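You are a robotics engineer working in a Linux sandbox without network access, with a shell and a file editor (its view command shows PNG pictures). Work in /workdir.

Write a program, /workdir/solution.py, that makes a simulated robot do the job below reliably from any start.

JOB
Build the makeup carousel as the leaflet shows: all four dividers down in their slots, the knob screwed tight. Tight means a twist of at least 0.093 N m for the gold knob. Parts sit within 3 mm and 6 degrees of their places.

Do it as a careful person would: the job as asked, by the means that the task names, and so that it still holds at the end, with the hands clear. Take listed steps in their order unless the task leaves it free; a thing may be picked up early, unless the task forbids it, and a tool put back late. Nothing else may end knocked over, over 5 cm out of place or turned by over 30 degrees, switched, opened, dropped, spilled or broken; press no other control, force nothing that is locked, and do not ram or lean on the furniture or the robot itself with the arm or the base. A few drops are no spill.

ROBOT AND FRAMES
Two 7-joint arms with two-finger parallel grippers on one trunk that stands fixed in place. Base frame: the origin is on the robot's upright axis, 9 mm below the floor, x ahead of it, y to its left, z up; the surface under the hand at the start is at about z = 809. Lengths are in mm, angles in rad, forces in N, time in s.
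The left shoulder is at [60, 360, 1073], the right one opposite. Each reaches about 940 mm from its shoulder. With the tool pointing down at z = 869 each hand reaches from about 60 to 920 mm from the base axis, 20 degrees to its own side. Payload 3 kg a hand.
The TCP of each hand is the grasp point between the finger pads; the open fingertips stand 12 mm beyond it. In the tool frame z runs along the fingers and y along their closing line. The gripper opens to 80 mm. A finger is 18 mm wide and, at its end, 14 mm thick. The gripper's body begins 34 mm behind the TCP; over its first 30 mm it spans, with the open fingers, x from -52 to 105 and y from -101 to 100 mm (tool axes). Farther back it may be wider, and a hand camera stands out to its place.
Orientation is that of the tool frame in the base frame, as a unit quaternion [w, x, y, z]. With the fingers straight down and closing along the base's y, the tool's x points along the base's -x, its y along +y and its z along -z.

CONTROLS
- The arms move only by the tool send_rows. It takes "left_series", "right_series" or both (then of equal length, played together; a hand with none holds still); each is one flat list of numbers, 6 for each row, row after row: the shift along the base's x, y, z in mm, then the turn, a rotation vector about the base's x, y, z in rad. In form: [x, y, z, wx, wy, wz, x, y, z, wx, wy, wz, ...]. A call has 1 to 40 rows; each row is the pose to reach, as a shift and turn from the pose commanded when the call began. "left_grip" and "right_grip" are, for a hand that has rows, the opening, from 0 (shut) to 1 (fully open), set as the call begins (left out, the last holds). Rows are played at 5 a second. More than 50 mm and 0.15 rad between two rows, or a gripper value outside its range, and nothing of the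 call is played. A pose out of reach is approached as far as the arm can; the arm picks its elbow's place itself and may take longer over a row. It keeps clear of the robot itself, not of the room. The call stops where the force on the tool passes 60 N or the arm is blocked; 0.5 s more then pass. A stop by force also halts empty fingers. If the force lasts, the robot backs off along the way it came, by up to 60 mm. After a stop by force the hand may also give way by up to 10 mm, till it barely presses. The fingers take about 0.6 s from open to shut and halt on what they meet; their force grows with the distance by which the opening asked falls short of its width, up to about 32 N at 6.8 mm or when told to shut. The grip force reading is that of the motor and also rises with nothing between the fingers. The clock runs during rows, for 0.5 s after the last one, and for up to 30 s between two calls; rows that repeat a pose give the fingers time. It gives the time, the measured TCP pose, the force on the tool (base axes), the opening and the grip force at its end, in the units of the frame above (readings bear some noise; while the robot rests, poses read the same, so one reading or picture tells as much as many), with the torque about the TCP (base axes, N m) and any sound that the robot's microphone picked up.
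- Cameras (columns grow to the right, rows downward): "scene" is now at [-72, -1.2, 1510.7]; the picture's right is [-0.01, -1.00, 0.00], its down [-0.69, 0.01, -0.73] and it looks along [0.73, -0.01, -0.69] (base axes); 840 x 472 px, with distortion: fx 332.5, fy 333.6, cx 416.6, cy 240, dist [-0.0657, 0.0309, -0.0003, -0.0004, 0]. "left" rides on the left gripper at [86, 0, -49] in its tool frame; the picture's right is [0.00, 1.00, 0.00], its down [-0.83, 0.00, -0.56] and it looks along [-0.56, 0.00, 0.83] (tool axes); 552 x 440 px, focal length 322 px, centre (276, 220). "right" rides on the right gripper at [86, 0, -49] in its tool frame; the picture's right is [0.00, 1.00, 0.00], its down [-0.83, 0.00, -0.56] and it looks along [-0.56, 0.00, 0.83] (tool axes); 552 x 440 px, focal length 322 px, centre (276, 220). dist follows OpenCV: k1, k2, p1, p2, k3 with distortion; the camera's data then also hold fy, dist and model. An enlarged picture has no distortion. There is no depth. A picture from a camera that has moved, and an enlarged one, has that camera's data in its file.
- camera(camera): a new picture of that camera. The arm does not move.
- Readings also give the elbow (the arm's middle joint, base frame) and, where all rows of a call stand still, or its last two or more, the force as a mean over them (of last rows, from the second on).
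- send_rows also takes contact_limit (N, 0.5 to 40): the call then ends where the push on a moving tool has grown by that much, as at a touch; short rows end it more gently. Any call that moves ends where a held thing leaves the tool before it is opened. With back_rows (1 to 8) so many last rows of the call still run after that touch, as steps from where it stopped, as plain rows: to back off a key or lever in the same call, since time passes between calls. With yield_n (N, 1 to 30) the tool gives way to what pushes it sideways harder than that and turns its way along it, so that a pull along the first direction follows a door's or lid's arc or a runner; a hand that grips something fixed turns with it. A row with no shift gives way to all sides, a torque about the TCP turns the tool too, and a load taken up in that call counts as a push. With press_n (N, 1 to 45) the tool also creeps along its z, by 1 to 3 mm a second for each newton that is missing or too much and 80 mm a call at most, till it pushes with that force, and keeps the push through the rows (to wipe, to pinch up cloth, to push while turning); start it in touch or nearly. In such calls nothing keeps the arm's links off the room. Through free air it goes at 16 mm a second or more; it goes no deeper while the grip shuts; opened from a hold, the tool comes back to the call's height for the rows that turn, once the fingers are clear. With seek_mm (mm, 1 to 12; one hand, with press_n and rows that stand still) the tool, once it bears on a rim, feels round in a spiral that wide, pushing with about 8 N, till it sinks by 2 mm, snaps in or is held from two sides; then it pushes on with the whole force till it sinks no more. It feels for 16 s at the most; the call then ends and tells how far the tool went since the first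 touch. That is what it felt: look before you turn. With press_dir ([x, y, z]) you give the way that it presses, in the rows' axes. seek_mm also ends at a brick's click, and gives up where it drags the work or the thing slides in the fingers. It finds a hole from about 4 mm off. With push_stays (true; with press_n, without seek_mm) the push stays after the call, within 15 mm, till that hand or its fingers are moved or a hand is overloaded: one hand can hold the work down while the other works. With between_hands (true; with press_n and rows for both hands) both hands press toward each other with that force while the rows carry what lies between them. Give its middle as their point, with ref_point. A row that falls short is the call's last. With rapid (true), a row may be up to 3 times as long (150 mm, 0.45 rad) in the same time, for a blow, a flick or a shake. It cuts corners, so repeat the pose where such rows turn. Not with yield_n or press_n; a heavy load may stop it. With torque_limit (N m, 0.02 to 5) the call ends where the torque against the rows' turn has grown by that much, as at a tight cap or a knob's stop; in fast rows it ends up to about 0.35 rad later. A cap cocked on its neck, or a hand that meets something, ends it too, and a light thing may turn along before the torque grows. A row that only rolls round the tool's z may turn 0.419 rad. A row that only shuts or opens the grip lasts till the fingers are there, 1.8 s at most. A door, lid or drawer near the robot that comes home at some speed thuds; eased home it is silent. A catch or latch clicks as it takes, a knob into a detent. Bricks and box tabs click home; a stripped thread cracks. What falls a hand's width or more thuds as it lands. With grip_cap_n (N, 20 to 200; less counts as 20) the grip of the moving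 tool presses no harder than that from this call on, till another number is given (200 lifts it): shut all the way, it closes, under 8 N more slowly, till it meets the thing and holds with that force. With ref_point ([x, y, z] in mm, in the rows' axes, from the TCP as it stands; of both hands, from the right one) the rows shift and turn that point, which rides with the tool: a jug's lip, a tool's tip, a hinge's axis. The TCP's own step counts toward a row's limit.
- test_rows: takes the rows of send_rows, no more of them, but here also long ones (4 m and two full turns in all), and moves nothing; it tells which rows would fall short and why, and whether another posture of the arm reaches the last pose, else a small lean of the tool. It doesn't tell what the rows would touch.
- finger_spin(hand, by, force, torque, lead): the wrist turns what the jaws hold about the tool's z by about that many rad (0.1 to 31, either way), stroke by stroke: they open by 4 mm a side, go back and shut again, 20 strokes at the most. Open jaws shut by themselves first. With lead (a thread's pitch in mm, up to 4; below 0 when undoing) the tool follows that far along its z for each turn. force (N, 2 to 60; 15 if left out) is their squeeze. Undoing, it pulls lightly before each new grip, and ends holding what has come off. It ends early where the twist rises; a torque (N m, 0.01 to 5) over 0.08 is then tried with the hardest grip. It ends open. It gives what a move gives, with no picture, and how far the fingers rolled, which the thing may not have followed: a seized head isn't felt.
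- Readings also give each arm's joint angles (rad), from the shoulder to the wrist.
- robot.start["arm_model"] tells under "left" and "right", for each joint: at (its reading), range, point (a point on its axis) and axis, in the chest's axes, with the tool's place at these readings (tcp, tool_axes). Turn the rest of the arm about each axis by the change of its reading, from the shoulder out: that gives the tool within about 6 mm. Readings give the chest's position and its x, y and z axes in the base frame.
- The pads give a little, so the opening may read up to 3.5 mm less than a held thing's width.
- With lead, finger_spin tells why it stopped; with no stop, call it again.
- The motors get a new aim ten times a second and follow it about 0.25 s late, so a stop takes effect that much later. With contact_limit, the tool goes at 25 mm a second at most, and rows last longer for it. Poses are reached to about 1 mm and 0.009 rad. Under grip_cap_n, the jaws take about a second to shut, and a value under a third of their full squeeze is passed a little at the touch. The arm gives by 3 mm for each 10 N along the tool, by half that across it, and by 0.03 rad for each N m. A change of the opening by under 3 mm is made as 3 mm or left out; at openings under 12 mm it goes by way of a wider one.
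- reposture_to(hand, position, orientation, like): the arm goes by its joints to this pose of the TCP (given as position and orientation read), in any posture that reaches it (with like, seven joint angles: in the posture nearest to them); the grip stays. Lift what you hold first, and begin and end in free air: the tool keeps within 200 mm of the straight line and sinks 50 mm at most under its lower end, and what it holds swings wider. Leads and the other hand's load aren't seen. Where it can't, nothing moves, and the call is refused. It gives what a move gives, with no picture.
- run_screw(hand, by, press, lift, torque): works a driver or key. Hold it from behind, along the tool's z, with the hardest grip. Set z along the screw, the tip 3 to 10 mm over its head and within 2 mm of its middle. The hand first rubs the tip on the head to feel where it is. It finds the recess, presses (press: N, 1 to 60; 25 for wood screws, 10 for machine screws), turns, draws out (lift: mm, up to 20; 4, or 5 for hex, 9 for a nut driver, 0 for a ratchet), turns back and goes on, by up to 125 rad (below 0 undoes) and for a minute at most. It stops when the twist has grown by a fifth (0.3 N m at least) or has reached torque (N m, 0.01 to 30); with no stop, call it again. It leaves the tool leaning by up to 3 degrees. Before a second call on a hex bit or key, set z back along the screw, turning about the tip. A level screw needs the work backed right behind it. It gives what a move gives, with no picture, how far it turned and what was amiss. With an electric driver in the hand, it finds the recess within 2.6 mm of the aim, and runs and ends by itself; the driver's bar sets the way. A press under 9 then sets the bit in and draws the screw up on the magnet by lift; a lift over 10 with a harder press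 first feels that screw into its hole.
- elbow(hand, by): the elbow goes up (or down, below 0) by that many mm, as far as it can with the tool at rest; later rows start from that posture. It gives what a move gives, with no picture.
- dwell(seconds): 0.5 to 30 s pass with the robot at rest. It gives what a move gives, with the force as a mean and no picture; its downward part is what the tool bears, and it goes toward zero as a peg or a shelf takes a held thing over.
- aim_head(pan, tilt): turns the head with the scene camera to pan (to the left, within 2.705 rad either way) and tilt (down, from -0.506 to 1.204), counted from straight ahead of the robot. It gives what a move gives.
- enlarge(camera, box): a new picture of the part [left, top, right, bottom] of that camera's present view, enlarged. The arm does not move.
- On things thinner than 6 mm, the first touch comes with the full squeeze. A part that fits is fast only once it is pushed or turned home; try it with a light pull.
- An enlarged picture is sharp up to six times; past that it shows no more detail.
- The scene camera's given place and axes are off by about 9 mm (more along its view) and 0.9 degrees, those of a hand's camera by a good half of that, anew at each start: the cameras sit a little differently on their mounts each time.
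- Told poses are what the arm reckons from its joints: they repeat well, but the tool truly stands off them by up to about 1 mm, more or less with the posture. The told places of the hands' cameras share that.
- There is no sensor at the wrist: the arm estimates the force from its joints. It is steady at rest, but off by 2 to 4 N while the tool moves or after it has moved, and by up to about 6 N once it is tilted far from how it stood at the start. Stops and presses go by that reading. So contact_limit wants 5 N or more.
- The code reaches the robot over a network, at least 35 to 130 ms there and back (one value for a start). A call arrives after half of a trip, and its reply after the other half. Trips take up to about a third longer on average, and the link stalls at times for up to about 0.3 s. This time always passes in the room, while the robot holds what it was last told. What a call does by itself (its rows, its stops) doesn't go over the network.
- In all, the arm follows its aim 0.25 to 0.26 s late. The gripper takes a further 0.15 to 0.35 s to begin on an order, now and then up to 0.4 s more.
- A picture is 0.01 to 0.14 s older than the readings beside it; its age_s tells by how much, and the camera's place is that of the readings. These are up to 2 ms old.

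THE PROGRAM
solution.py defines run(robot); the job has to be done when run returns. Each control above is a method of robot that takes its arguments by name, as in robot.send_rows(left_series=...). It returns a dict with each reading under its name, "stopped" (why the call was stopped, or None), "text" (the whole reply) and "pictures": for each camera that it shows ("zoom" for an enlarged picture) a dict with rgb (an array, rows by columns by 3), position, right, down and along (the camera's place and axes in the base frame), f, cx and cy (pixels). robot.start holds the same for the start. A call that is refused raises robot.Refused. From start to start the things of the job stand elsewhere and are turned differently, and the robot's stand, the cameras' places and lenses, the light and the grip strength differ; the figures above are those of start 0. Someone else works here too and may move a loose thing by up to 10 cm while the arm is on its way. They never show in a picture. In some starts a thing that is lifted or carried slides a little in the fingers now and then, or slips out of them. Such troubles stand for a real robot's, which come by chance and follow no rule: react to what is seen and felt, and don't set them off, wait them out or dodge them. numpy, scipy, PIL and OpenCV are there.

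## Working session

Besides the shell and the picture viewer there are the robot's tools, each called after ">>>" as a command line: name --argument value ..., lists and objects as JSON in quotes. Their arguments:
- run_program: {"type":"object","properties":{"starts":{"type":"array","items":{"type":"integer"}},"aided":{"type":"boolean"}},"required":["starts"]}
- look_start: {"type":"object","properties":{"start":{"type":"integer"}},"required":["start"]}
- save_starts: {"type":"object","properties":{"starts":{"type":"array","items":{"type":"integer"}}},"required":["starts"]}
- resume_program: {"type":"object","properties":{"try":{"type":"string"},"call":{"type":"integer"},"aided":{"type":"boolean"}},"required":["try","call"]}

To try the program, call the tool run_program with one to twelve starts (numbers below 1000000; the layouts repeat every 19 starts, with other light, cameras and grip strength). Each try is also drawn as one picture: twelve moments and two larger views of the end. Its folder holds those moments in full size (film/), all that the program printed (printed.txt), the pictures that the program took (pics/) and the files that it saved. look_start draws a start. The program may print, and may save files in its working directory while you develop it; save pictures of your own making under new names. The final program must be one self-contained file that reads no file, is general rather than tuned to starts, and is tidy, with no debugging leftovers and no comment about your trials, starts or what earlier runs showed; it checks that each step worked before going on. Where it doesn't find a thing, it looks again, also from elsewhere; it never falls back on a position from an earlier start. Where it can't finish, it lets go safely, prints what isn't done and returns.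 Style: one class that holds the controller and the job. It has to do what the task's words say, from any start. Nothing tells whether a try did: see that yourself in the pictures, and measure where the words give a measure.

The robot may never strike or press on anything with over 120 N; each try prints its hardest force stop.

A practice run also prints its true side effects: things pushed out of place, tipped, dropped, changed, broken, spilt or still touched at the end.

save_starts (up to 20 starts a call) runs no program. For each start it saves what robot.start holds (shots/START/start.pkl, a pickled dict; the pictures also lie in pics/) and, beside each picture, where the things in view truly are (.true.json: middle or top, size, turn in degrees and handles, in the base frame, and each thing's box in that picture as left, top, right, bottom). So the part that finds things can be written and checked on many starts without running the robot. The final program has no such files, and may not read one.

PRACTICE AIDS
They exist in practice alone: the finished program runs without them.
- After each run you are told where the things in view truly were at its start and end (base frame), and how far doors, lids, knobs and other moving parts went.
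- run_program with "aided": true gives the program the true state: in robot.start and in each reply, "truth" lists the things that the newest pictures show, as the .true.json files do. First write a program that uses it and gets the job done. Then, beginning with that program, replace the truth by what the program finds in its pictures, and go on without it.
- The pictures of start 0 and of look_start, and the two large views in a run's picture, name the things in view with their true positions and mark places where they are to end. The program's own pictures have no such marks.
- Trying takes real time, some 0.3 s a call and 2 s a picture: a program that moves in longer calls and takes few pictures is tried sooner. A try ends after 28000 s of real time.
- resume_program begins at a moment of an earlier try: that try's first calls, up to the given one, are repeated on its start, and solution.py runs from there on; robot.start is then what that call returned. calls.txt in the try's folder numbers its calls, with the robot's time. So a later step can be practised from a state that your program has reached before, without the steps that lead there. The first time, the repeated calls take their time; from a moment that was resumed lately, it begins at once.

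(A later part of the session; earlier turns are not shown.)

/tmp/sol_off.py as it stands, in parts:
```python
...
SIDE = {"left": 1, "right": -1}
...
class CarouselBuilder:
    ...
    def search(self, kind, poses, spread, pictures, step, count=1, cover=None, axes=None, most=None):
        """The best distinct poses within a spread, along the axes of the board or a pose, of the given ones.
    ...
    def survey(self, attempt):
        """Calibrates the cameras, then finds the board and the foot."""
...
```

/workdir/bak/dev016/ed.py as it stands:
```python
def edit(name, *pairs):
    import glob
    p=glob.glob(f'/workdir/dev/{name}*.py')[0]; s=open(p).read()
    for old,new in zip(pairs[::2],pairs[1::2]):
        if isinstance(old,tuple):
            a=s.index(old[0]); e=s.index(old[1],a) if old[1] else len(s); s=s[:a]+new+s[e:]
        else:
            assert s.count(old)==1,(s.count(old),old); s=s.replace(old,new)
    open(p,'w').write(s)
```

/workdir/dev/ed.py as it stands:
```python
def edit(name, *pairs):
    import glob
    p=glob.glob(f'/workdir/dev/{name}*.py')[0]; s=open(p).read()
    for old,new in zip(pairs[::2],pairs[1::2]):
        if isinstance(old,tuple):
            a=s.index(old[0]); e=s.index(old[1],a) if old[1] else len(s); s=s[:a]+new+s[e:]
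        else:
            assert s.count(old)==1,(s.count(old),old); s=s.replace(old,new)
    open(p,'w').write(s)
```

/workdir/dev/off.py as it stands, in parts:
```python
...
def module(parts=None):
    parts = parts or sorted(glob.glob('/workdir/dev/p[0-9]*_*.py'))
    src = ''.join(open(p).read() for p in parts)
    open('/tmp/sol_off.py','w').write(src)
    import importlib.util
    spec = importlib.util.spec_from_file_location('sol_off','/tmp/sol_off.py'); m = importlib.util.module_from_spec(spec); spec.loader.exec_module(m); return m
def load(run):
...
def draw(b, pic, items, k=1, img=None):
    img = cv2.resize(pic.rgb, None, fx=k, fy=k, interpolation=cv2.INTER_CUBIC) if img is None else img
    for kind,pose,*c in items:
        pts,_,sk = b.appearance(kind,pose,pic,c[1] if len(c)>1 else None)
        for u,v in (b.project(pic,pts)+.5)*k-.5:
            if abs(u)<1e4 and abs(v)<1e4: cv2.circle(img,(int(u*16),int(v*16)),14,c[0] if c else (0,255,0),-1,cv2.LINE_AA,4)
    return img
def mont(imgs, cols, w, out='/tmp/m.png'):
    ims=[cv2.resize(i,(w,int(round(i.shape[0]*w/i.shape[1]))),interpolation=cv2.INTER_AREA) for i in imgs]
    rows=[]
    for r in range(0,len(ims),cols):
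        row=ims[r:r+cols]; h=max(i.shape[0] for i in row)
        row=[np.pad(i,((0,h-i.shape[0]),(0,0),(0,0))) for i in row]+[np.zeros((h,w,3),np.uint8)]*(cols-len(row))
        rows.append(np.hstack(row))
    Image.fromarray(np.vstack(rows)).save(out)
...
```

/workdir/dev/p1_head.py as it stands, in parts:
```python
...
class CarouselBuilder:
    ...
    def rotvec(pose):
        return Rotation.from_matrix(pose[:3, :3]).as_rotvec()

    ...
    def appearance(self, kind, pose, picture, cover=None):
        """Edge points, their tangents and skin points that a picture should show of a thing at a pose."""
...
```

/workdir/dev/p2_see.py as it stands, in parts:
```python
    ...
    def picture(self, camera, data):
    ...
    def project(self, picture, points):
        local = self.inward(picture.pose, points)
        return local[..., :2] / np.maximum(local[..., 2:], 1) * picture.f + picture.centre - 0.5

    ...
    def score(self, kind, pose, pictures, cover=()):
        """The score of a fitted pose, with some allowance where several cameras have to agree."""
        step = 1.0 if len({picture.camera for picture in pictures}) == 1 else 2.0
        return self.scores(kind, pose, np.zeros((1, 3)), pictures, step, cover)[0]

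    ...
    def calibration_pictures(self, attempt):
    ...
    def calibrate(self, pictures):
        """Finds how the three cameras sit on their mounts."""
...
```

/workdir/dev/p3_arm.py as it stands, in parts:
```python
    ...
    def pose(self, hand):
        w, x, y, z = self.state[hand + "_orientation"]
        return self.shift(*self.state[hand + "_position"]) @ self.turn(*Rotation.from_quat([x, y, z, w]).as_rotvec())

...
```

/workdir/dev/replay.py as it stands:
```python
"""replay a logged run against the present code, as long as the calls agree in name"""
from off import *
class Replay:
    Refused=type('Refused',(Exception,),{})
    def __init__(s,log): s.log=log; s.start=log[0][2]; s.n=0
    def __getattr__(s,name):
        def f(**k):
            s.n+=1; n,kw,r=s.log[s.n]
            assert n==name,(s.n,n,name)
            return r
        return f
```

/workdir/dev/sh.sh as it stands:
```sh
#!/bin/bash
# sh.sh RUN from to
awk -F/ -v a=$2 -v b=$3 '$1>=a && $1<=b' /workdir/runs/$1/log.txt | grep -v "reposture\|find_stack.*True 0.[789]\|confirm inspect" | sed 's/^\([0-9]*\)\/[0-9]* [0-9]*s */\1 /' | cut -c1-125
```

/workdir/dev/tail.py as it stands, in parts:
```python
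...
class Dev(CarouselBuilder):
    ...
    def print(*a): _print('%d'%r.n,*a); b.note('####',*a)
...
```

>>> run_program --starts '[37,38,39,40,41]' --aided true

```text
start 37: the program ran to its end; ended at 1200 s after 560 calls; force stops 0; side effects: none; picture: runs/025_start37/film.png
truly, at the start (base frame, mm): carousel foot middle [619.0, -110.0, 884.0], turned -87.0 degrees; steel bearing middle [563.0, -235.0, 806.0], turned -87.0 degrees; large carousel tray middle [602.0, 70.0, 825.0], turned -75.0 degrees; gold spacer middle [521.0, -310.0, 821.0], turned 42.0 degrees; small carousel tray middle [659.0, -292.0, 815.0], turned -87.0 degrees; pink lipstick plate middle [651.0, -433.0, 809.0], turned 91.0 degrees; pink divider middle [526.0, 226.0, 824.0], turned -87.0 degrees; pink divider middle [573.0, 229.0, 824.0], turned -87.0 degrees; pink divider middle [619.0, 232.0, 824.0], turned -87.0 degrees; pink divider middle [666.0, 234.0, 824.0], turned -87.0 degrees; gold knob middle [561.0, -499.0, 817.0], turned 110.0 degrees; carousel work board middle [605.0, -111.0, 803.0], turned -87.0 degrees; dabber dish middle [797.0, -384.0, 883.0], slid to -0.0 (shut 0.0, open 4.0); spare toothbrush head middle [754.0, 169.0, 831.0], turned -87.0 degrees; spare toothbrush head middle [752.0, 199.0, 831.0], turned -87.0 degrees; carousel leaflet middle [822.0, -97.0, 918.0], turned -87.0 degrees
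truly, at the end (base frame, mm): carousel foot middle [619.0, -109.0, 884.0], turned -96.0 degrees; large carousel tray middle [619.0, -109.0, 848.0], turned 99.0 degrees; gold spacer middle [619.0, -109.0, 892.0], turned -12.0 degrees; small carousel tray middle [619.0, -109.0, 925.0], turned -90.0 degrees; pink lipstick plate middle [619.0, -109.0, 946.0], turned 88.0 degrees; pink divider middle [662.0, -103.0, 850.0], turned -171.0 degrees; pink divider middle [626.0, -154.0, 850.0], turned 99.0 degrees; pink divider middle [577.0, -116.0, 850.0], turned 9.0 degrees; pink divider middle [613.0, -68.0, 850.0], turned -81.0 degrees; gold knob middle [619.0, -109.0, 971.0], turned -11.0 degrees
truly, parts that move: dabber dish slides from 0 (shut) to 4 (open) mm: -0 at the start, -0 to -0 on the way, -0 at the end; nail care drawer slides from 0 (shut) to 425 (open) mm: 0 at the start, 0 to 0 on the way, 0 at the end; makeup drawer slides from 0 (shut) to 425 (open) mm: 0 at the start, 0 to 0 on the way, 0 at the end
269 spacer: it is no longer where it was
301 spacer: let fall for practice
340 spacer: it is no longer where it was
478 knob: let fall for practice
560 The carousel is built and its knob is tight.
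[('gold spacer', 180)] cpu 319 pics 235

start 38: the program ran to its end; ended at 1576 s after 632 calls; force stops 0; side effects: none; picture: runs/025_start38/film.png
truly, at the start (base frame, mm): carousel foot middle [630.0, -17.0, 899.0], turned -89.0 degrees; steel bearing middle [530.0, -166.0, 821.0], turned -55.0 degrees; large carousel tray middle [620.0, 162.0, 841.0], turned -77.0 degrees; gold spacer middle [514.0, -38.0, 836.0], turned 27.0 degrees; small carousel tray middle [661.0, -201.0, 830.0], turned -89.0 degrees; pink lipstick plate middle [645.0, -422.0, 824.0], turned 173.0 degrees; pink divider middle [552.0, 321.0, 839.0], turned -89.0 degrees; pink divider middle [599.0, 322.0, 839.0], turned -89.0 degrees; pink divider middle [645.0, 322.0, 839.0], turned -89.0 degrees; pink divider middle [692.0, 323.0, 839.0], turned -89.0 degrees; gold knob middle [526.0, -285.0, 832.0], turned -45.0 degrees; dabber dish middle [802.0, -305.0, 899.0], slid to -0.0 (shut 0.0, open 4.0); carousel work board middle [615.0, -17.0, 818.0], turned -89.0 degrees; polish remover dabber middle [802.0, -305.0, 850.0], turned -89.0 degrees; carousel leaflet middle [840.0, -19.0, 943.0], turned -89.0 degrees; spare toothbrush head middle [781.0, 250.0, 847.0], turned -89.0 degrees
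truly, at the end (base frame, mm): carousel foot middle [630.0, -17.0, 899.0], turned -89.0 degrees; steel bearing middle [629.0, -16.0, 968.0], turned -37.0 degrees; large carousel tray middle [620.0, 162.0, 841.0], turned -77.0 degrees; gold spacer middle [514.0, -38.0, 836.0], turned 27.0 degrees; small carousel tray middle [661.0, -201.0, 830.0], turned -89.0 degrees; pink lipstick plate middle [645.0, -422.0, 824.0], turned 173.0 degrees; pink divider middle [552.0, 321.0, 839.0], turned -89.0 degrees; pink divider middle [599.0, 322.0, 839.0], turned -89.0 degrees; pink divider middle [645.0, 322.0, 839.0], turned -89.0 degrees; pink divider middle [692.0, 323.0, 839.0], turned -89.0 degrees; gold knob middle [526.0, -285.0, 832.0], turned -45.0 degrees
truly, parts that move: dabber dish slides from 0 (shut) to 4 (open) mm: -0 at the start, -0 to -0 on the way, -0 at the end; nail care drawer slides from 0 (shut) to 425 (open) mm: 0 at the start, 0 to 0 on the way, 0 at the end; roller set lid turns from 0 (shut) to 92 (open) degrees: -0 at the start, -0 to -0 on the way, -0 at the end; wax warmer lid turns from 0 (shut) to 100 (open) degrees: -0 at the start, -0 to -0 on the way, -0 at the end; sanitizer start button slides from 0 (shut) to 2 (open) mm: -0 at the start, -0 to -0 on the way, -0 at the end
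82 bearing: the right hand did not get there: out of reach
384    !! 384 ['right hand out of reach, approached as far as the arm can: row 1 (row 1: the arm is stretched; short by 6.0 mm and 0.0 rad)']
462 bearing: it is no longer where it was
491    !! 491 ['right hand out of reach, approached as far as the arm can: row 4 (row 4: the arm is stretched; short by 19.0 mm and 0.0 rad)']
491 bearing: the right hand did not get there: out of reach
493    !! 493 ['right hand out of reach, approached as far as the arm can: row 1 (row 1: the arm is stretched; short by 8.0 mm and 0.0 rad)']
519    !! 519 ['right hand out of reach, approached as far as the arm can: row 4 (row 4: the arm is stretched; short by 19.0 mm and 0.0 rad)']
519 bearing: the right hand did not get there: out of reach
521    !! 521 ['right hand out of reach, approached as far as the arm can: row 1 (row 1: the arm is stretched; short by 8.0 mm and 0.0 rad)']
546    !! 546 ['right hand out of reach, approached as far as the arm can: row 4 (row 4: the arm is stretched; short by 20.0 mm and 0.0 rad)']
546 bearing: the right hand did not get there: out of reach
548    !! 548 ['right hand out of reach, approached as far as the arm can: row 1 (row 1: the arm is stretched; short by 8.0 mm and 0.0 rad)']
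574    !! 574 ['right hand out of reach, approached as far as the arm can: row 4 (row 4: the arm is stretched; short by 20.0 mm and 0.0 rad)']
574 bearing: the right hand did not get there: out of reach
576    !! 576 ['right hand out of reach, approached as far as the arm can: row 1 (row 1: the arm is stretched; short by 7.0 mm and 0.0 rad)']
601    !! 601 ['right hand out of reach, approached as far as the arm can: row 4 (row 4: the arm is stretched; short by 20.0 mm and 0.0 rad)']
601 bearing: the right hand did not get there: out of reach
603    !! 603 ['right hand out of reach, approached as far as the arm can: row 1 (row 1: the arm is stretched; short by 7.0 mm and 0.0 rad)']
629    !! 629 ['right hand out of reach, approached as far as the arm can: row 4 (row 4: the arm is stretched; short by 20.0 mm and 0.0 rad)']
629 bearing: the right hand did not get there: out of reach
629 Stopped: the bearing could not be fitted. Not done: bearing, large tray, divider, divider, divider, divider, spacer, small tray, plate, knob.
631    !! 631 ['right hand out of reach, approached as far as the arm can: row 1 (row 1: the arm is stretched; short by 8.0 mm and 0.0 rad)']
[('steel bearing', 28)] cpu 533 pics 295

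start 39: the program ran to its end; ended at 77 s after 72 calls; force stops 0; side effects: none; picture: runs/025_start39/film.png
truly, at the start (base frame, mm): carousel foot middle [726.0, 11.0, 894.0], turned -87.0 degrees; steel bearing middle [650.0, -140.0, 817.0], turned 120.0 degrees; large carousel tray middle [710.0, 187.0, 837.0], turned -75.0 degrees; gold spacer middle [614.0, -206.0, 832.0], turned -118.0 degrees; small carousel tray middle [765.0, -169.0, 826.0], turned -87.0 degrees; pink lipstick plate middle [763.0, -340.0, 821.0], turned -92.0 degrees; pink divider middle [637.0, 340.0, 835.0], turned -87.0 degrees; pink divider middle [682.0, 343.0, 835.0], turned -87.0 degrees; pink divider middle [728.0, 345.0, 835.0], turned -87.0 degrees; pink divider middle [774.0, 348.0, 835.0], turned -87.0 degrees; gold knob middle [643.0, -273.0, 828.0], turned -163.0 degrees; dabber dish middle [903.0, -265.0, 895.0], slid to -0.0 (shut 0.0, open 4.0); carousel work board middle [712.0, 10.0, 815.0], turned -87.0 degrees; polish remover dabber middle [903.0, -265.0, 847.0], turned -87.0 degrees; carousel leaflet middle [930.0, 22.0, 935.0], turned -87.0 degrees; gel pot lid middle [910.0, -375.0, 832.0], turned -87.0 degrees
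truly, at the end (base frame, mm): carousel foot middle [726.0, 11.0, 894.0], turned -87.0 degrees; steel bearing middle [650.0, -140.0, 817.0], turned 120.0 degrees; large carousel tray middle [710.0, 187.0, 837.0], turned -75.0 degrees; gold spacer middle [614.0, -206.0, 832.0], turned -118.0 degrees; small carousel tray middle [765.0, -169.0, 826.0], turned -87.0 degrees; pink lipstick plate middle [763.0, -340.0, 821.0], turned -92.0 degrees; pink divider middle [637.0, 340.0, 835.0], turned -87.0 degrees; pink divider middle [682.0, 343.0, 835.0], turned -87.0 degrees; pink divider middle [728.0, 345.0, 835.0], turned -87.0 degrees; pink divider middle [774.0, 348.0, 835.0], turned -87.0 degrees; gold knob middle [643.0, -273.0, 828.0], turned -163.0 degrees
truly, parts that move: dabber dish slides from 0 (shut) to 4 (open) mm: -0 at the start, -0 to -0 on the way, -0 at the end
18 survey: the foot is not to be seen
36 survey: the foot is not to be seen
54 survey: the foot is not to be seen
72 survey: the foot is not to be seen
72 Stopped: the kit could not be found. Not done: foot, bearing, large tray, divider, divider, divider, divider, spacer, small tray, plate, knob.
[] cpu 42 pics 52

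start 40: the program ran to its end; ended at 81 s after 72 calls; force stops 0; side effects: none; picture: runs/025_start40/film.png
truly, at the start (base frame, mm): carousel foot middle [661.0, 2.0, 894.0], turned -87.0 degrees; steel bearing middle [603.0, -126.0, 813.0], turned -87.0 degrees; large carousel tray middle [630.0, 197.0, 834.0], turned -34.0 degrees; gold spacer middle [573.0, -190.0, 829.0], turned -19.0 degrees; small carousel tray middle [704.0, -215.0, 823.0], turned 7.0 degrees; pink lipstick plate middle [740.0, -344.0, 817.0], turned -174.0 degrees; pink divider middle [570.0, 346.0, 832.0], turned -87.0 degrees; pink divider middle [618.0, 349.0, 832.0], turned -87.0 degrees; pink divider middle [665.0, 351.0, 832.0], turned -87.0 degrees; pink divider middle [713.0, 353.0, 832.0], turned -87.0 degrees; gold knob middle [561.0, -279.0, 825.0], turned 132.0 degrees; carousel work board middle [646.0, 1.0, 811.0], turned -87.0 degrees; dabber dish middle [836.0, -275.0, 891.0], slid to -0.0 (shut 0.0, open 4.0); polish remover dabber middle [836.0, -275.0, 842.0], turned -87.0 degrees; nail polish bottle middle [550.0, -171.0, 669.0], turned -87.0 degrees; nail polish bottle middle [552.0, -215.0, 669.0], turned -91.0 degrees
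truly, at the end (base frame, mm): carousel foot middle [661.0, 2.0, 894.0], turned -87.0 degrees; steel bearing middle [603.0, -126.0, 813.0], turned -87.0 degrees; large carousel tray middle [630.0, 197.0, 834.0], turned -34.0 degrees; gold spacer middle [573.0, -190.0, 829.0], turned -19.0 degrees; small carousel tray middle [704.0, -215.0, 823.0], turned 7.0 degrees; pink lipstick plate middle [740.0, -344.0, 817.0], turned -174.0 degrees; pink divider middle [570.0, 346.0, 832.0], turned -87.0 degrees; pink divider middle [618.0, 349.0, 832.0], turned -87.0 degrees; pink divider middle [665.0, 351.0, 832.0], turned -87.0 degrees; pink divider middle [713.0, 353.0, 832.0], turned -87.0 degrees; gold knob middle [561.0, -279.0, 825.0], turned 132.0 degrees
truly, parts that move: dabber dish slides from 0 (shut) to 4 (open) mm: -0 at the start, -0 to -0 on the way, -0 at the end
18 survey: the foot is not to be seen
36 survey: the foot is not to be seen
54 survey: the foot is not to be seen
72 survey: the foot is not to be seen
72 Stopped: the kit could not be found. Not done: foot, bearing, large tray, divider, divider, divider, divider, spacer, small tray, plate, knob.
[] cpu 44 pics 52

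start 41: the program ran to its end; ended at 1102 s after 497 calls; force stops 0; side effects: none; picture: runs/025_start41/film.png
truly, at the start (base frame, mm): carousel foot middle [589.0, 3.0, 881.0], turned 152.0 degrees; steel bearing middle [533.0, -139.0, 803.0], turned -144.0 degrees; large carousel tray middle [559.0, 203.0, 823.0], turned -179.0 degrees; gold spacer middle [569.0, -218.0, 818.0], turned 78.0 degrees; small carousel tray middle [648.0, -158.0, 812.0], turned -86.0 degrees; pink lipstick plate middle [654.0, -380.0, 806.0], turned -175.0 degrees; pink divider middle [512.0, 356.0, 821.0], turned -86.0 degrees; pink divider middle [559.0, 359.0, 821.0], turned -86.0 degrees; pink divider middle [605.0, 362.0, 821.0], turned -86.0 degrees; pink divider middle [651.0, 365.0, 821.0], turned -86.0 degrees; gold knob middle [558.0, -335.0, 814.0], turned -49.0 degrees; spare toothbrush head middle [743.0, 319.0, 829.0], turned -86.0 degrees; spare toothbrush head middle [741.0, 349.0, 829.0], turned -86.0 degrees; dabber dish middle [795.0, -233.0, 881.0], slid to -0.0 (shut 0.0, open 4.0); carousel work board middle [592.0, 22.0, 801.0], turned -86.0 degrees; polish remover dabber middle [795.0, -233.0, 832.0], turned -86.0 degrees
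truly, at the end (base frame, mm): carousel foot middle [589.0, 3.0, 881.0], turned 151.0 degrees; large carousel tray middle [588.0, 2.0, 845.0], turned -20.0 degrees; gold spacer middle [589.0, 2.0, 889.0], turned 98.0 degrees; small carousel tray middle [588.0, 2.0, 922.0], turned -86.0 degrees; pink lipstick plate middle [588.0, 2.0, 943.0], turned -175.0 degrees; pink divider middle [574.0, -38.0, 847.0], turned 70.0 degrees; pink divider middle [629.0, -13.0, 847.0], turned 160.0 degrees; pink divider middle [604.0, 42.0, 847.0], turned -110.0 degrees; pink divider middle [549.0, 16.0, 847.0], turned -20.0 degrees; gold knob middle [589.0, 3.0, 968.0], turned 81.0 degrees
truly, parts that move: dabber dish slides from 0 (shut) to 4 (open) mm: -0 at the start, -0 to -0 on the way, -0 at the end; nail care drawer slides from 0 (shut) to 425 (open) mm: 31.2 at the start, 31.2 to 31.2 on the way, 31.2 at the end; makeup drawer slides from 0 (shut) to 425 (open) mm: 0 at the start, 0 to 0 on the way, 0 at the end
84    !! 84 ['heard: thud']
84 large tray: let fall for practice
413 knob: let fall for practice
497 The carousel is built and its knob is tight.
[] cpu 300 pics 209
```

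```bash
cd /workdir/dev; mkdir -p ../bak/dev025; cp p?_*.py ../bak/dev025/; cat > /tmp/v.py <<'EOF'
from replay import *
import sys
ims=[]
for ver in ('dev024','dev025'):
 m=module(sorted(glob.glob(f'/workdir/bak/{ver}/p?_*.py')))
 for run in sys.argv[1:]:
  log=load(run); R=Replay(log)
  class B(m.CarouselBuilder):
    def gauge(s,pics,first=4.0):
        try: super().gauge(pics,first)
        finally:
            print(ver,run,R.n,'scale',round(s.scale,4),'board',s.board.pose[:3,3].round(1),s.foot.pose[:3,3].round(1),s.tray.pose[:3,3].round(1),'foot',round(s.score('foot',s.foot.pose,pics),2),[round(float(s.score('foot',s.foot.pose,[p])),2) for p in pics],'tray',round(s.score('large tray',s.tray.pose,pics),2))
            print({k:(v[:3,3].round(1).tolist(),np.degrees(s.rotvec(v)).round(2).tolist()) for k,v in s.camera_error.items()})
            if ver=='dev025': ims.extend(draw(s,p,[('foot',s.foot.pose),('board',s.board.pose,(255,0,0))],2) for p in pics[:3])
            raise RuntimeError('x')
  b=B(R)
  try: b.survey(0)
  except RuntimeError as e: pass
mont(ims,3,560)
EOF
./py /tmp/v.py 025_start39 025_start40; sh sh.sh 025_start38 0 130
```

```text
dev024 025_start39 18 scale 0.999 board [706.1  13.7 808.3] [724.9  11.4 804.7] [708.3 189.3 807.9] foot 0.47 [0.72, 0.81, 0.22, 0.88, 0.17, 0.79, 0.17, 0.85, 0.18] tray 0.59
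{'left': ([5.8, 2.7, -8.3], [1.17, 0.18, 0.01]), 'right': ([3.1, -4.6, 6.0], [-2.19, 0.46, 0.88]), 'scene': ([-2.6, -4.0, -11.7], [-0.0, -0.76, 0.71])}
dev024 025_start40 18 scale 1.0114 board [639.6 -19.7 811.1] [662.6   2.1 802.6] [629.  191.2 804.2] foot 0.46 [0.78, 0.18, 0.8, 0.14, 0.79, 0.11, 0.77, 0.17, 0.91] tray 0.62
{'left': ([-1.6, -2.5, 8.1], [-2.53, -0.48, -0.46]), 'right': ([0.5, -1.4, -12.2], [0.98, -0.35, -0.95]), 'scene': ([-26.8, 24.6, 2.8], [0.04, 0.98, -0.35])}
dev025 025_start39 18 scale 0.999 board [706.1  13.7 808.3] [724.9  11.4 804.7] [708.3 189.3 807.9] foot 0.56 [0.71, 0.74, 0.38, 0.85, 0.35, 0.72, 0.31, 0.87, 0.32] tray 0.71
{'left': ([5.8, 2.7, -8.3], [1.17, 0.18, 0.01]), 'right': ([3.1, -4.6, 6.0], [-2.19, 0.46, 0.88]), 'scene': ([-2.6, -4.0, -11.7], [-0.0, -0.76, 0.71])}
dev025 025_start40 18 scale 1.0114 board [639.6 -19.7 811.1] [662.6   2.1 802.6] [629.  191.2 804.2] foot 0.57 [0.76, 0.35, 0.73, 0.37, 0.79, 0.26, 0.77, 0.37, 0.91] tray 0.7
{'left': ([-1.6, -2.5, 8.1], [-2.53, -0.48, -0.46]), 'right': ([0.5, -1.4, -12.2], [0.98, -0.35, -0.95]), 'scene': ([-26.8, 24.6, 2.8], [0.04, 0.98, -0.35])}
18 gauge 101.11 [630.19, -16.81, 816.65] err [0.2, 0.2, 0.4] tilt 0/0
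31 gauge 100.99 [629.57, -17.21, 817.1] err [-0.4, -0.2, 0.7] tilt 0/0
38 choose bearing right final True cost 0.02 open 62.66 [529.46, -163.53, 832.66, -0.69, -0.2, 1.85] cpu 18.52
42 confirm sight bearing True 0.97 1 err [-0.3, 0.3, -0.4] tilt 0/0
44 feel short 0.47 [0.3, 0.9, 3.9] 
51 DROP bearing [13.47, -0.33, 179.3]
52 #### bearing: let fall for practice
59 inspect bearing False [-0.3, -0.96, 166.48]
62 confirm take_stock bearing False 0.48 3 
69 confirm make_out bearing False 0.38 3 
69 confirm make_out bearing False 0.38 3 
76 confirm make_out bearing False 0.3 3 
76 confirm make_out bearing False 0.5 3 
80 ####    !! 80 ['right hand out of reach, approached as far as the arm can: row 4 (row 4: the arm is stretched; short by 21
80 #### bearing: the right hand did not get there: out of reach
82 ####    !! 82 ['right hand out of reach, approached as far as the arm can: row 1 (row 1: the arm is stretched; short by 7.
86 inspect bearing False [-0.18, -1.02, 166.48]
89 confirm take_stock bearing False 0.52 3 
96 confirm make_out bearing False 0.34 3 
96 confirm make_out bearing False 0.35 3 
103 confirm make_out bearing False 0.33 3 
103 confirm make_out bearing False 0.52 3 
107 ####    !! 107 ['right hand out of reach, approached as far as the arm can: row 4 (row 4: the arm is stretched; short by 
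107 #### bearing: the right hand did not get there: out of reach
109 ####    !! 109 ['right hand out of reach, approached as far as the arm can: row 1 (row 1: the arm is stretched; short by 
113 inspect bearing False [-0.47, -0.85, 166.48]
116 confirm take_stock bearing False 0.51 3 
123 confirm make_out bearing False 0.36 3 
123 confirm make_out bearing False 0.37 3 
130 confirm make_out bearing False 0.33 3 
130 confirm make_out bearing False 0.5 3 
```

View /tmp/m.png

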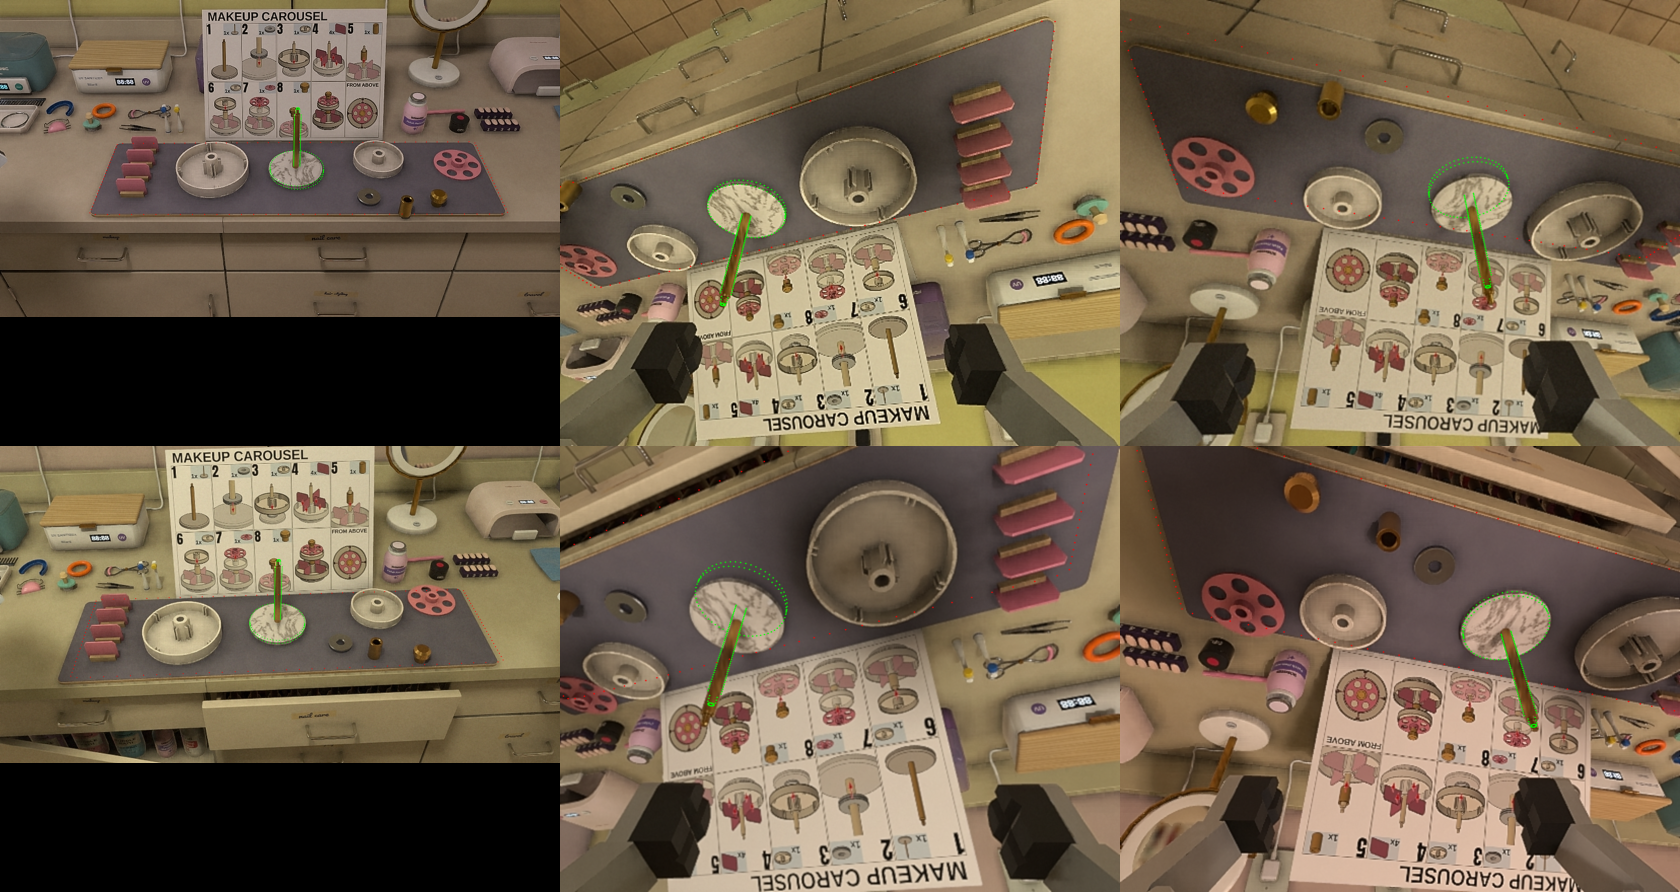

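```bash
cd /workdir/dev; cat > /tmp/v.py <<'EOF'
from replay import *
import sys
ims=[]
m=module()
ls=m.least_squares
def lsq(f,v,args,**k):
    r=ls(f,v,args=args,**k); e=abs(r.fun[:-12]); print('   lsq kept',args[0].sum(),'of',len(args[0]),'med',np.median(e).round(2),r.x.round(1)); return r
m.least_squares=lsq
for run in sys.argv[1:]:
  log=load(run); R=Replay(log)
  class B(m.CarouselBuilder):
    def best_fit(s,*a,**k):
        r=super().best_fit(*a,**k); s.last=r; return r
    def place_camera(s,hand,pics):
        super().place_camera(hand,pics); print(run,hand,'score',round(s.last[0],2),s.last[1][:3,3].round(1),'seat',(s.mount[hand]@s.camera_error[hand])[:3,3].round(1),'told',s.mount[hand][:3,3].round(1))
        p=[p for p in pics if p.camera==hand][1]; v=SimpleNamespace(**{**vars(p),'pose':s.mount[hand]@s.camera_error[hand]})
        ims.append(draw(s,v,[('fingers',np.eye(4))],2)[560:])
  b=B(R); b.calibrate(b.calibration_pictures(0))
mont(ims,2,800)
EOF
./py /tmp/v.py 025_start39 025_start40 025_start41
```

```text
025_start39 left score 0.95 [-3.6 -6.2  6.5] seat [ 89.1   5.5 -54.9] told [ 85.5  -0.6 -48.4]
025_start39 right score 0.74 [-19.3  -3.9 -19.1] seat [105.6   4.1 -30.8] told [ 86.3   0.2 -49.9]
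   lsq kept 1775 of 2222 med 1.96 [-0.4  1.8  0.2 -1.6 -3.5  1.4  1.9 -1.  -1.9 -0.4 -1.9  1.1]
   lsq kept 1488 of 2222 med 1.34 [-0.2  2.  -0.1 -1.6 -3.8  1.   0.8 -0.3 -1.2  0.  -1.4  0.9]
   lsq kept 1064 of 2222 med 0.84 [-0.3  2.  -0.2 -1.5 -3.8  0.8 -0.3 -0.4 -1.2 -0.  -0.9  0.8]
025_start39 left score 0.95 [0.  0.  0.1] seat [ 88.    5.2 -56.8] told [ 85.5  -0.6 -48.4]
025_start39 right score 0.84 [19.9  1.3 15.6] seat [ 86.7   3.3 -42.4] told [ 86.3   0.2 -49.9]
025_start40 left score 0.73 [-16.7   2.6 -19. ] seat [102.   -3.1 -29.4] told [ 85.3  -0.5 -48.4]
025_start40 right score 0.94 [-9.1 -0.7  7.3] seat [ 95.4   0.7 -57.2] told [ 86.4  -0.  -49.9]
   lsq kept 2384 of 3090 med 2.35 [ 1.4 -3.4 -1.3  1.6  1.8 -1.9 -1.6  1.6 -0.1 -0.6  0.5 -0.9]
   lsq kept 2020 of 3090 med 1.69 [ 1.1 -4.  -0.6  1.4  1.7 -1.4 -2.2  2.2  0.1 -0.2  0.8 -0.5]
   lsq kept 1308 of 3090 med 0.92 [ 1.2 -4.4 -0.2  1.4  1.7 -1.  -2.7  2.5  0.3  0.   1.1 -0.4]
025_start40 left score 0.92 [20.4 -0.9 15.4] seat [ 82.9  -2.1 -40.3] told [ 85.3  -0.5 -48.4]
025_start40 right score 0.89 [0.1 0.1 0.4] seat [ 94.4   0.4 -59.3] told [ 86.4  -0.  -49.9]
025_start41 left score 0.94 [5.5 1.5 2.2] seat [ 79.7  -2.  -50.5] told [ 85.2  -0.5 -48.3]
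025_start41 right score 0.9 [ 1.2  3.6 -7.1] seat [ 85.2  -3.5 -42.8] told [ 86.4   0.1 -49.9]
   lsq kept 3772 of 4337 med 0.58 [ 0.5 -0.9 -0.3 -0.2  1.1 -0.1  0.2 -0.1  0.7 -0.4  0.2  0.3]
   lsq kept 3351 of 4337 med 0.47 [ 0.5 -0.8 -0.3 -0.3  1.1 -0.2  0.6  0.2  1.1 -0.1 -0.1  0.1]
   lsq kept 3119 of 4337 med 0.42 [ 0.5 -0.8 -0.3 -0.3  1.1 -0.2  0.6  0.7  1.2  0.2 -0.1  0.1]
025_start41 left score 0.95 [-0. -0.  0.] seat [ 80.1  -2.  -49.9] told [ 85.2  -0.5 -48.3]
025_start41 right score 0.9 [ 0.   0.1 -0. ] seat [ 84.7  -3.9 -43.7] told [ 86.4   0.1 -49.9]
```

View /tmp/m.png

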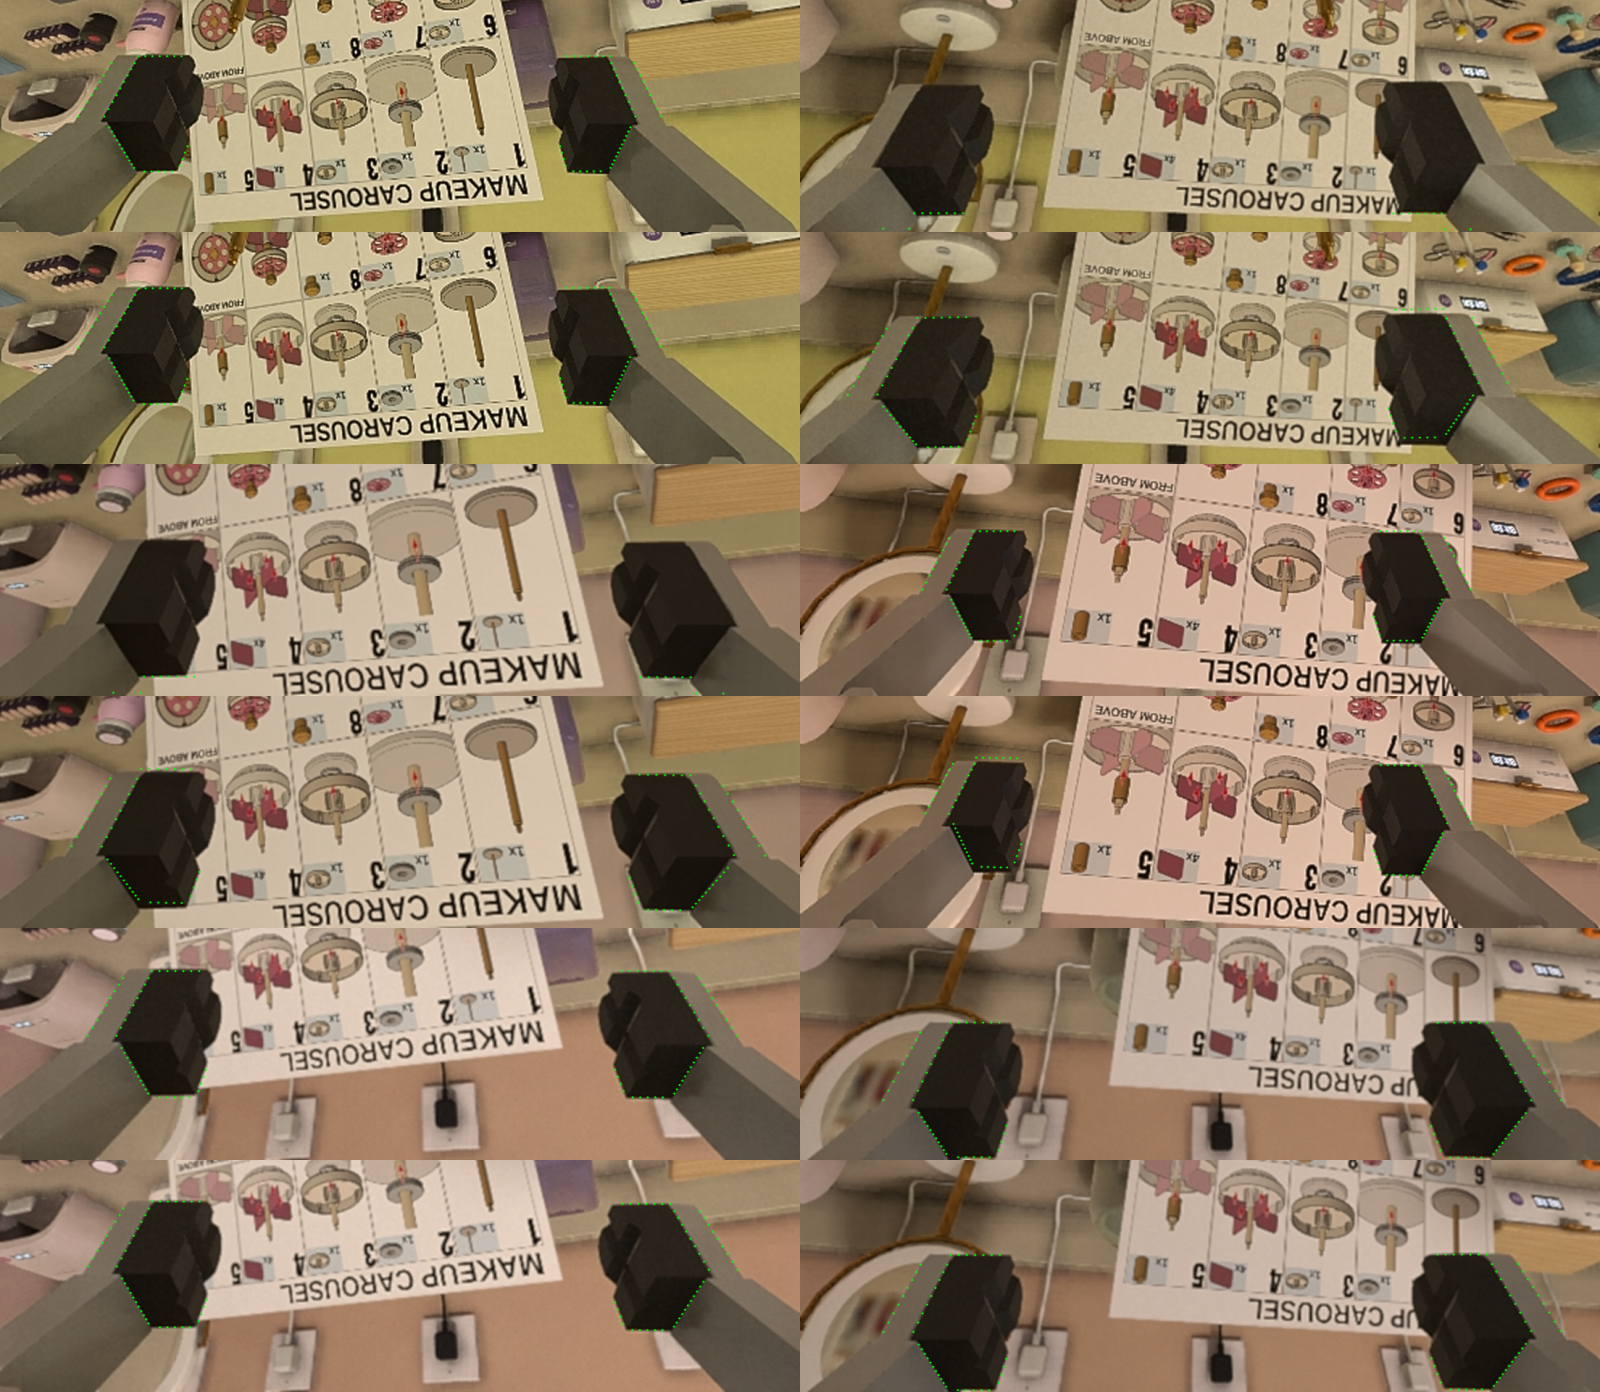

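```bash
cd /workdir/dev; cat > /tmp/e5.py <<'EOF'
from ed import edit
edit('p2',
'''        guesses = self.search("fingers", [np.eye(4)], (22, 16, 28), views, 1.3, axes=np.eye(4))
''',
'''        blend = SimpleNamespace(**{**vars(views[0]), "rgb": np.uint8(np.median([v.rgb for v in views], 0)), "cache": {}})
        guesses = self.search("fingers", [np.eye(4)], (22, 16, 28), [blend], 1.3, axes=np.eye(4))
''')
edit('p4',
'''        if attempt == 0:
            self.calibrate(pictures)
            self.rest_joints = {hand: list(self.state[hand + "_joint angles"]) for hand in SIDE}
''','''        self.calibrate(pictures)
        self.rest_joints = {hand: list(self.state[hand + "_joint angles"]) for hand in SIDE}
''')
EOF
./py /tmp/e5.py; cat > ev_cal.py <<'EOF'
from replay import *
import sys
m=module(); ls=m.least_squares; L=[]
def lsq(f,v,args,**k):
    r=ls(f,v,args=args,**k); L.append((args[0].sum(),np.median(abs(r.fun[:-12])),abs(r.x).max())); return r
m.least_squares=lsq
for run in sys.argv[1:]:
  log=load(run); R=Replay(log); S=[]; L.clear()
  class B(m.CarouselBuilder):
    def best_fit(s,*a,**k):
        r=super().best_fit(*a,**k); s.last=r; S.append(round(float(r[0]),2)); return r
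    def gauge(s,pics,first=4.0):
        try: super().gauge(pics,first)
        finally: S.append([round(float(s.score('foot',s.foot.pose,[p for p in pics if p.camera==c])),2) for c in s.tint])
  b=B(R)
  try: b.survey(0)
  except (RuntimeError,AssertionError) as e: S.append(str(e)[:20])
  print(run[4:],S,'n',L[0][0],'frac %.2f med %.2f max %.1f'%(L[2][0]/L[0][0],L[2][1],L[2][2]),[round(float(np.linalg.norm(v[:3,3]))) for v in b.camera_error.values()],flush=True)
EOF
sed -i "s#open('/tmp/sol_off.py','w').write(src)#path=f'/tmp/sol_off{os.getpid()}.py'; open(path,'w').write(src)#; s#'sol_off','/tmp/sol_off.py'#'sol_off',path#" off.py
(./py ev_cal.py 025_start3{7,8,9} 025_start4{0,1} 024_start2{7,9} > /tmp/a.txt 2>&1 & ./py ev_cal.py 024_start3{1,4,5,6} 023_start1{3,5,8} > /tmp/b.txt 2>&1; wait); cat /tmp/a.txt /tmp/b.txt
```

```text
start37 [0.91, 0.94, 0.93, 0.94, 0.76, 0.89, 0.83, [0.79, 0.84, 0.9], [0.86, 0.9, 0.88]] n 2587 frac 0.82 med 0.44 max 1.6 [12, 5, 17]
start38 [0.95, 0.93, 0.95, 0.93, 0.71, 0.9, 0.83, [0.82, 0.85, 0.8], [0.9, 0.85, 0.88]] n 2286 frac 0.80 med 0.50 max 1.2 [8, 6, 14]
start39 [0.95, 0.92, 0.96, 0.93, 0.84, 0.92, 0.83, [0.8, 0.85, 0.84], "(19, 'camera', 'enla"] n 1792 frac 0.76 med 0.40 max 1.4 [10, 7, 16]
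start40 [0.94, 0.94, 0.94, 0.94, 0.58, 0.81, 0.78, [0.79, 0.78, 0.77], "(19, 'camera', 'enla"] n 2420 frac 0.77 med 0.37 max 1.0 [7, 12, 5]
start41 [0.94, 0.9, 0.95, 0.9, 0.58, 0.91, 0.83, [0.81, 0.82, 0.87], [0.88, 0.88, 0.87]] n 3772 frac 0.83 med 0.42 max 1.2 [6, 8, 15]
start27 [0.93, 0.93, 0.94, 0.94, 0.61, 0.86, 0.84, [0.83, 0.82, 0.9], [0.87, 0.84, 0.85]] n 1915 frac 0.71 med 0.46 max 1.9 [8, 6, 19]
start29 [0.97, 0.95, 0.97, 0.95, 0.67, 0.85, 0.79, [0.72, 0.82, 0.88], [0.86, 0.88, 0.89]] n 2920 frac 0.81 med 0.48 max 2.4 [7, 3, 26]
start31 [0.95, 0.94, 0.95, 0.94, 0.73, 0.89, 0.73, [0.74, 0.81, 0.83], [0.89, 0.86, 0.79]] n 2161 frac 0.80 med 0.37 max 1.4 [12, 5, 14]
start34 [0.95, 0.93, 0.96, 0.93, 0.7, 0.84, 0.84, [0.84, 0.85, 0.87], [0.84, 0.85, 0.7]] n 2145 frac 0.78 med 0.53 max 1.4 [8, 5, 17]
start35 [0.95, 0.92, 0.96, 0.92, 0.72, 0.91, 0.79, [0.77, 0.81, 0.82], [0.86, 0.85, 0.84]] n 1604 frac 0.72 med 0.53 max 0.9 [11, 3, 8]
start36 [0.95, 0.93, 0.95, 0.93, 0.73, 0.93, 0.73, [0.72, 0.72, 0.87], [0.88, 0.88, 0.87]] n 2640 frac 0.81 med 0.41 max 1.6 [11, 5, 17]
start13 [0.92, 0.94, 0.92, 0.93, 0.69, 0.86, 0.79, [0.82, 0.83, 0.87], [0.84, 0.86, 0.87]] n 3251 frac 0.77 med 0.43 max 1.9 [7, 5, 21]
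start15 [0.94, 0.93, 0.94, 0.93, 0.75, 0.86, 0.87, [0.84, 0.87, 0.88], [0.86, 0.87, 0.88]] n 2862 frac 0.77 med 0.44 max 1.1 [6, 7, 12]
start18 [0.96, 0.93, 0.96, 0.96, 0.57, 0.9, 0.85, [0.8, 0.87, 0.91], [0.83, 0.9, 0.93]] n 2328 frac 0.85 med 0.41 max 1.3 [4, 11, 11]
```

>>> save_starts --starts '[100,101,102,103,104,105,106,107,108,109,110,111,112,113,114,115,116,117,118,119]'

```text
shots/100: start.pkl, pics/000_scene.true.json, pics/000_right.true.json, pics/000_left.true.json
shots/101: start.pkl, pics/000_scene.true.json, pics/000_right.true.json, pics/000_left.true.json
shots/102: start.pkl, pics/000_scene.true.json, pics/000_right.true.json, pics/000_left.true.json
shots/103: start.pkl, pics/000_scene.true.json, pics/000_right.true.json, pics/000_left.true.json
shots/104: start.pkl, pics/000_scene.true.json, pics/000_right.true.json, pics/000_left.true.json
shots/105: start.pkl, pics/000_scene.true.json, pics/000_right.true.json, pics/000_left.true.json
shots/106: start.pkl, pics/000_scene.true.json, pics/000_right.true.json, pics/000_left.true.json
shots/107: start.pkl, pics/000_scene.true.json, pics/000_right.true.json, pics/000_left.true.json
shots/108: start.pkl, pics/000_scene.true.json, pics/000_right.true.json, pics/000_left.true.json
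shots/109: start.pkl, pics/000_scene.true.json, pics/000_right.true.json, pics/000_left.true.json
shots/110: start.pkl, pics/000_scene.true.json, pics/000_right.true.json, pics/000_left.true.json
shots/111: start.pkl, pics/000_scene.true.json, pics/000_right.true.json, pics/000_left.true.json
shots/112: start.pkl, pics/000_scene.true.json, pics/000_right.true.json, pics/000_left.true.json
shots/113: start.pkl, pics/000_scene.true.json, pics/000_right.true.json, pics/000_left.true.json
shots/114: start.pkl, pics/000_scene.true.json, pics/000_right.true.json, pics/000_left.true.json
shots/115: start.pkl, pics/000_scene.true.json, pics/000_right.true.json, pics/000_left.true.json
shots/116: start.pkl, pics/000_scene.true.json, pics/000_right.true.json, pics/000_left.true.json
shots/117: start.pkl, pics/000_scene.true.json, pics/000_right.true.json, pics/000_left.true.json
shots/118: start.pkl, pics/000_scene.true.json, pics/000_right.true.json, pics/000_left.true.json
shots/119: start.pkl, pics/000_scene.true.json, pics/000_right.true.json, pics/000_left.true.json
```

```bash
cd /workdir/dev; cat > /tmp/v.py <<'EOF'
from off import *
m=module(); out=[]
for d in sorted(glob.glob('/workdir/shots/*/start.pkl')):
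    st=pickle.load(open(d,'rb'))
    class B(m.CarouselBuilder):
        def best_fit(s,*a,**k):
            r=super().best_fit(*a,**k); s.last=r; return r
    b=B(SimpleNamespace(start=st))
    for h in m.SIDE:
        p=b.picture(h,st['pictures'][h]); b.mount[h]=np.linalg.inv(p.hands[h][0])@p.told; b.place_camera(h,[p])
        v=SimpleNamespace(**{**vars(p),'pose':b.mount[h]@b.camera_error[h]}); px=b.project(v,b.appearance('fingers',np.eye(4),v)[0])
        out.append((round(float(b.last[0]),2),d.split('/')[-2],h,b.last[1][:3,3].round(0).tolist(),round(float((px[:,1]<440).mean()),2),round(p.f)))
for o in sorted(out)[:6]: print(o)
print(len(out),np.abs([o[3] for o in out]).max(0),np.std([o[3] for o in out],0),min(o[4] for o in out),min(o[5] for o in out),max(o[5] for o in out))
EOF
./py /tmp/v.py; sh sh.sh 025_start37 262 272;  sh sh.sh 025_start37 298 345; sh sh.sh 025_start37 474 520
```

```text
(0.72, '103', 'right', [1.0, -2.0, -7.0], 1.0, 322)
(0.83, '16', 'right', [-1.0, 1.0, -7.0], 0.89, 322)
(0.84, '5', 'right', [0.0, 0.0, -1.0], 1.0, 322)
(0.85, '104', 'right', [4.0, 2.0, -9.0], 0.87, 322)
(0.85, '19', 'right', [0.0, -5.0, -7.0], 1.0, 322)
(0.87, '111', 'right', [-2.0, -3.0, -2.0], 1.0, 322)
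80 [12.  7. 16.] [4.35021551 2.88311355 5.00423258] 0.82 322 322
265 choose spacer right final True cost 0.01 open 39.36 [520.65, -306.73, 834.69, -0.7, 0.15, 1.37] cpu 1.4
269 confirm sight spacer False 0.54 1 
269 #### spacer: it is no longer where it was
300 DROP spacer [-72.17, -154.81, 32.44]
301 #### spacer: let fall for practice
308 inspect spacer False [-88.63, -155.46, -37.73]
318 confirm make_out spacer True 0.88 3 err [-0.7, -0.1, -0.0] tilt 91/90
318 hunted cpu 4.14
319 choose spacer right final False cost 1.0 open 30.36 [531.86, -249.82, 815.03, 0.37, 0.11, 1.87] cpu 34.06
323 confirm sight spacer True 0.94 1 err [0.1, -1.6, 1.7] tilt 90/90
325 feel short 0.46 [0.1, 1.5, -0.2] 
335 confirm measure_grip spacer True 0.7 3 err [-0.2, -0.4, 0.4] tilt 130/49
335 grip [-9.48, 0.1, 8.33] d [0.2, 0.08, 0.89] [-0.01, 0.59, -0.03] 21.9
340 confirm sight spacer False 0.5 2 
340 #### spacer: it is no longer where it was
477 DROP knob [-40.65, -265.83, 31.23]
478 #### knob: let fall for practice
485 inspect knob False [-57.02, -266.06, -123.32]
495 confirm make_out knob True 0.89 3 err [-0.6, 0.6, -0.9] tilt 0/0
495 hunted cpu 8.25
496 choose knob right final True cost 0.01 open 47.28 [578.39, -377.43, 826.37, 0.0, 0.0, 0.84] cpu 0.64
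500 confirm sight knob True 0.9 1 err [-0.3, 0.6, -0.3] tilt 0/0
502 feel short 0.62 [1.6, 2.1, -0.5] 
512 confirm measure_grip knob True 0.71 3 err [-0.0, -0.2, 0.1] tilt 0/0
512 grip [0.14, -0.17, 11.22] d [0.05, 0.11, 0.64] [-0.02, 0.06, 0.0] 30.0
514 feel short 3.09 [0.5, 2.4, 0.4] STOP
515 finger_spin None
518 confirm centre_on knob True 0.73 3 err [-0.4, 0.1, 0.6] tilt 0/0
```

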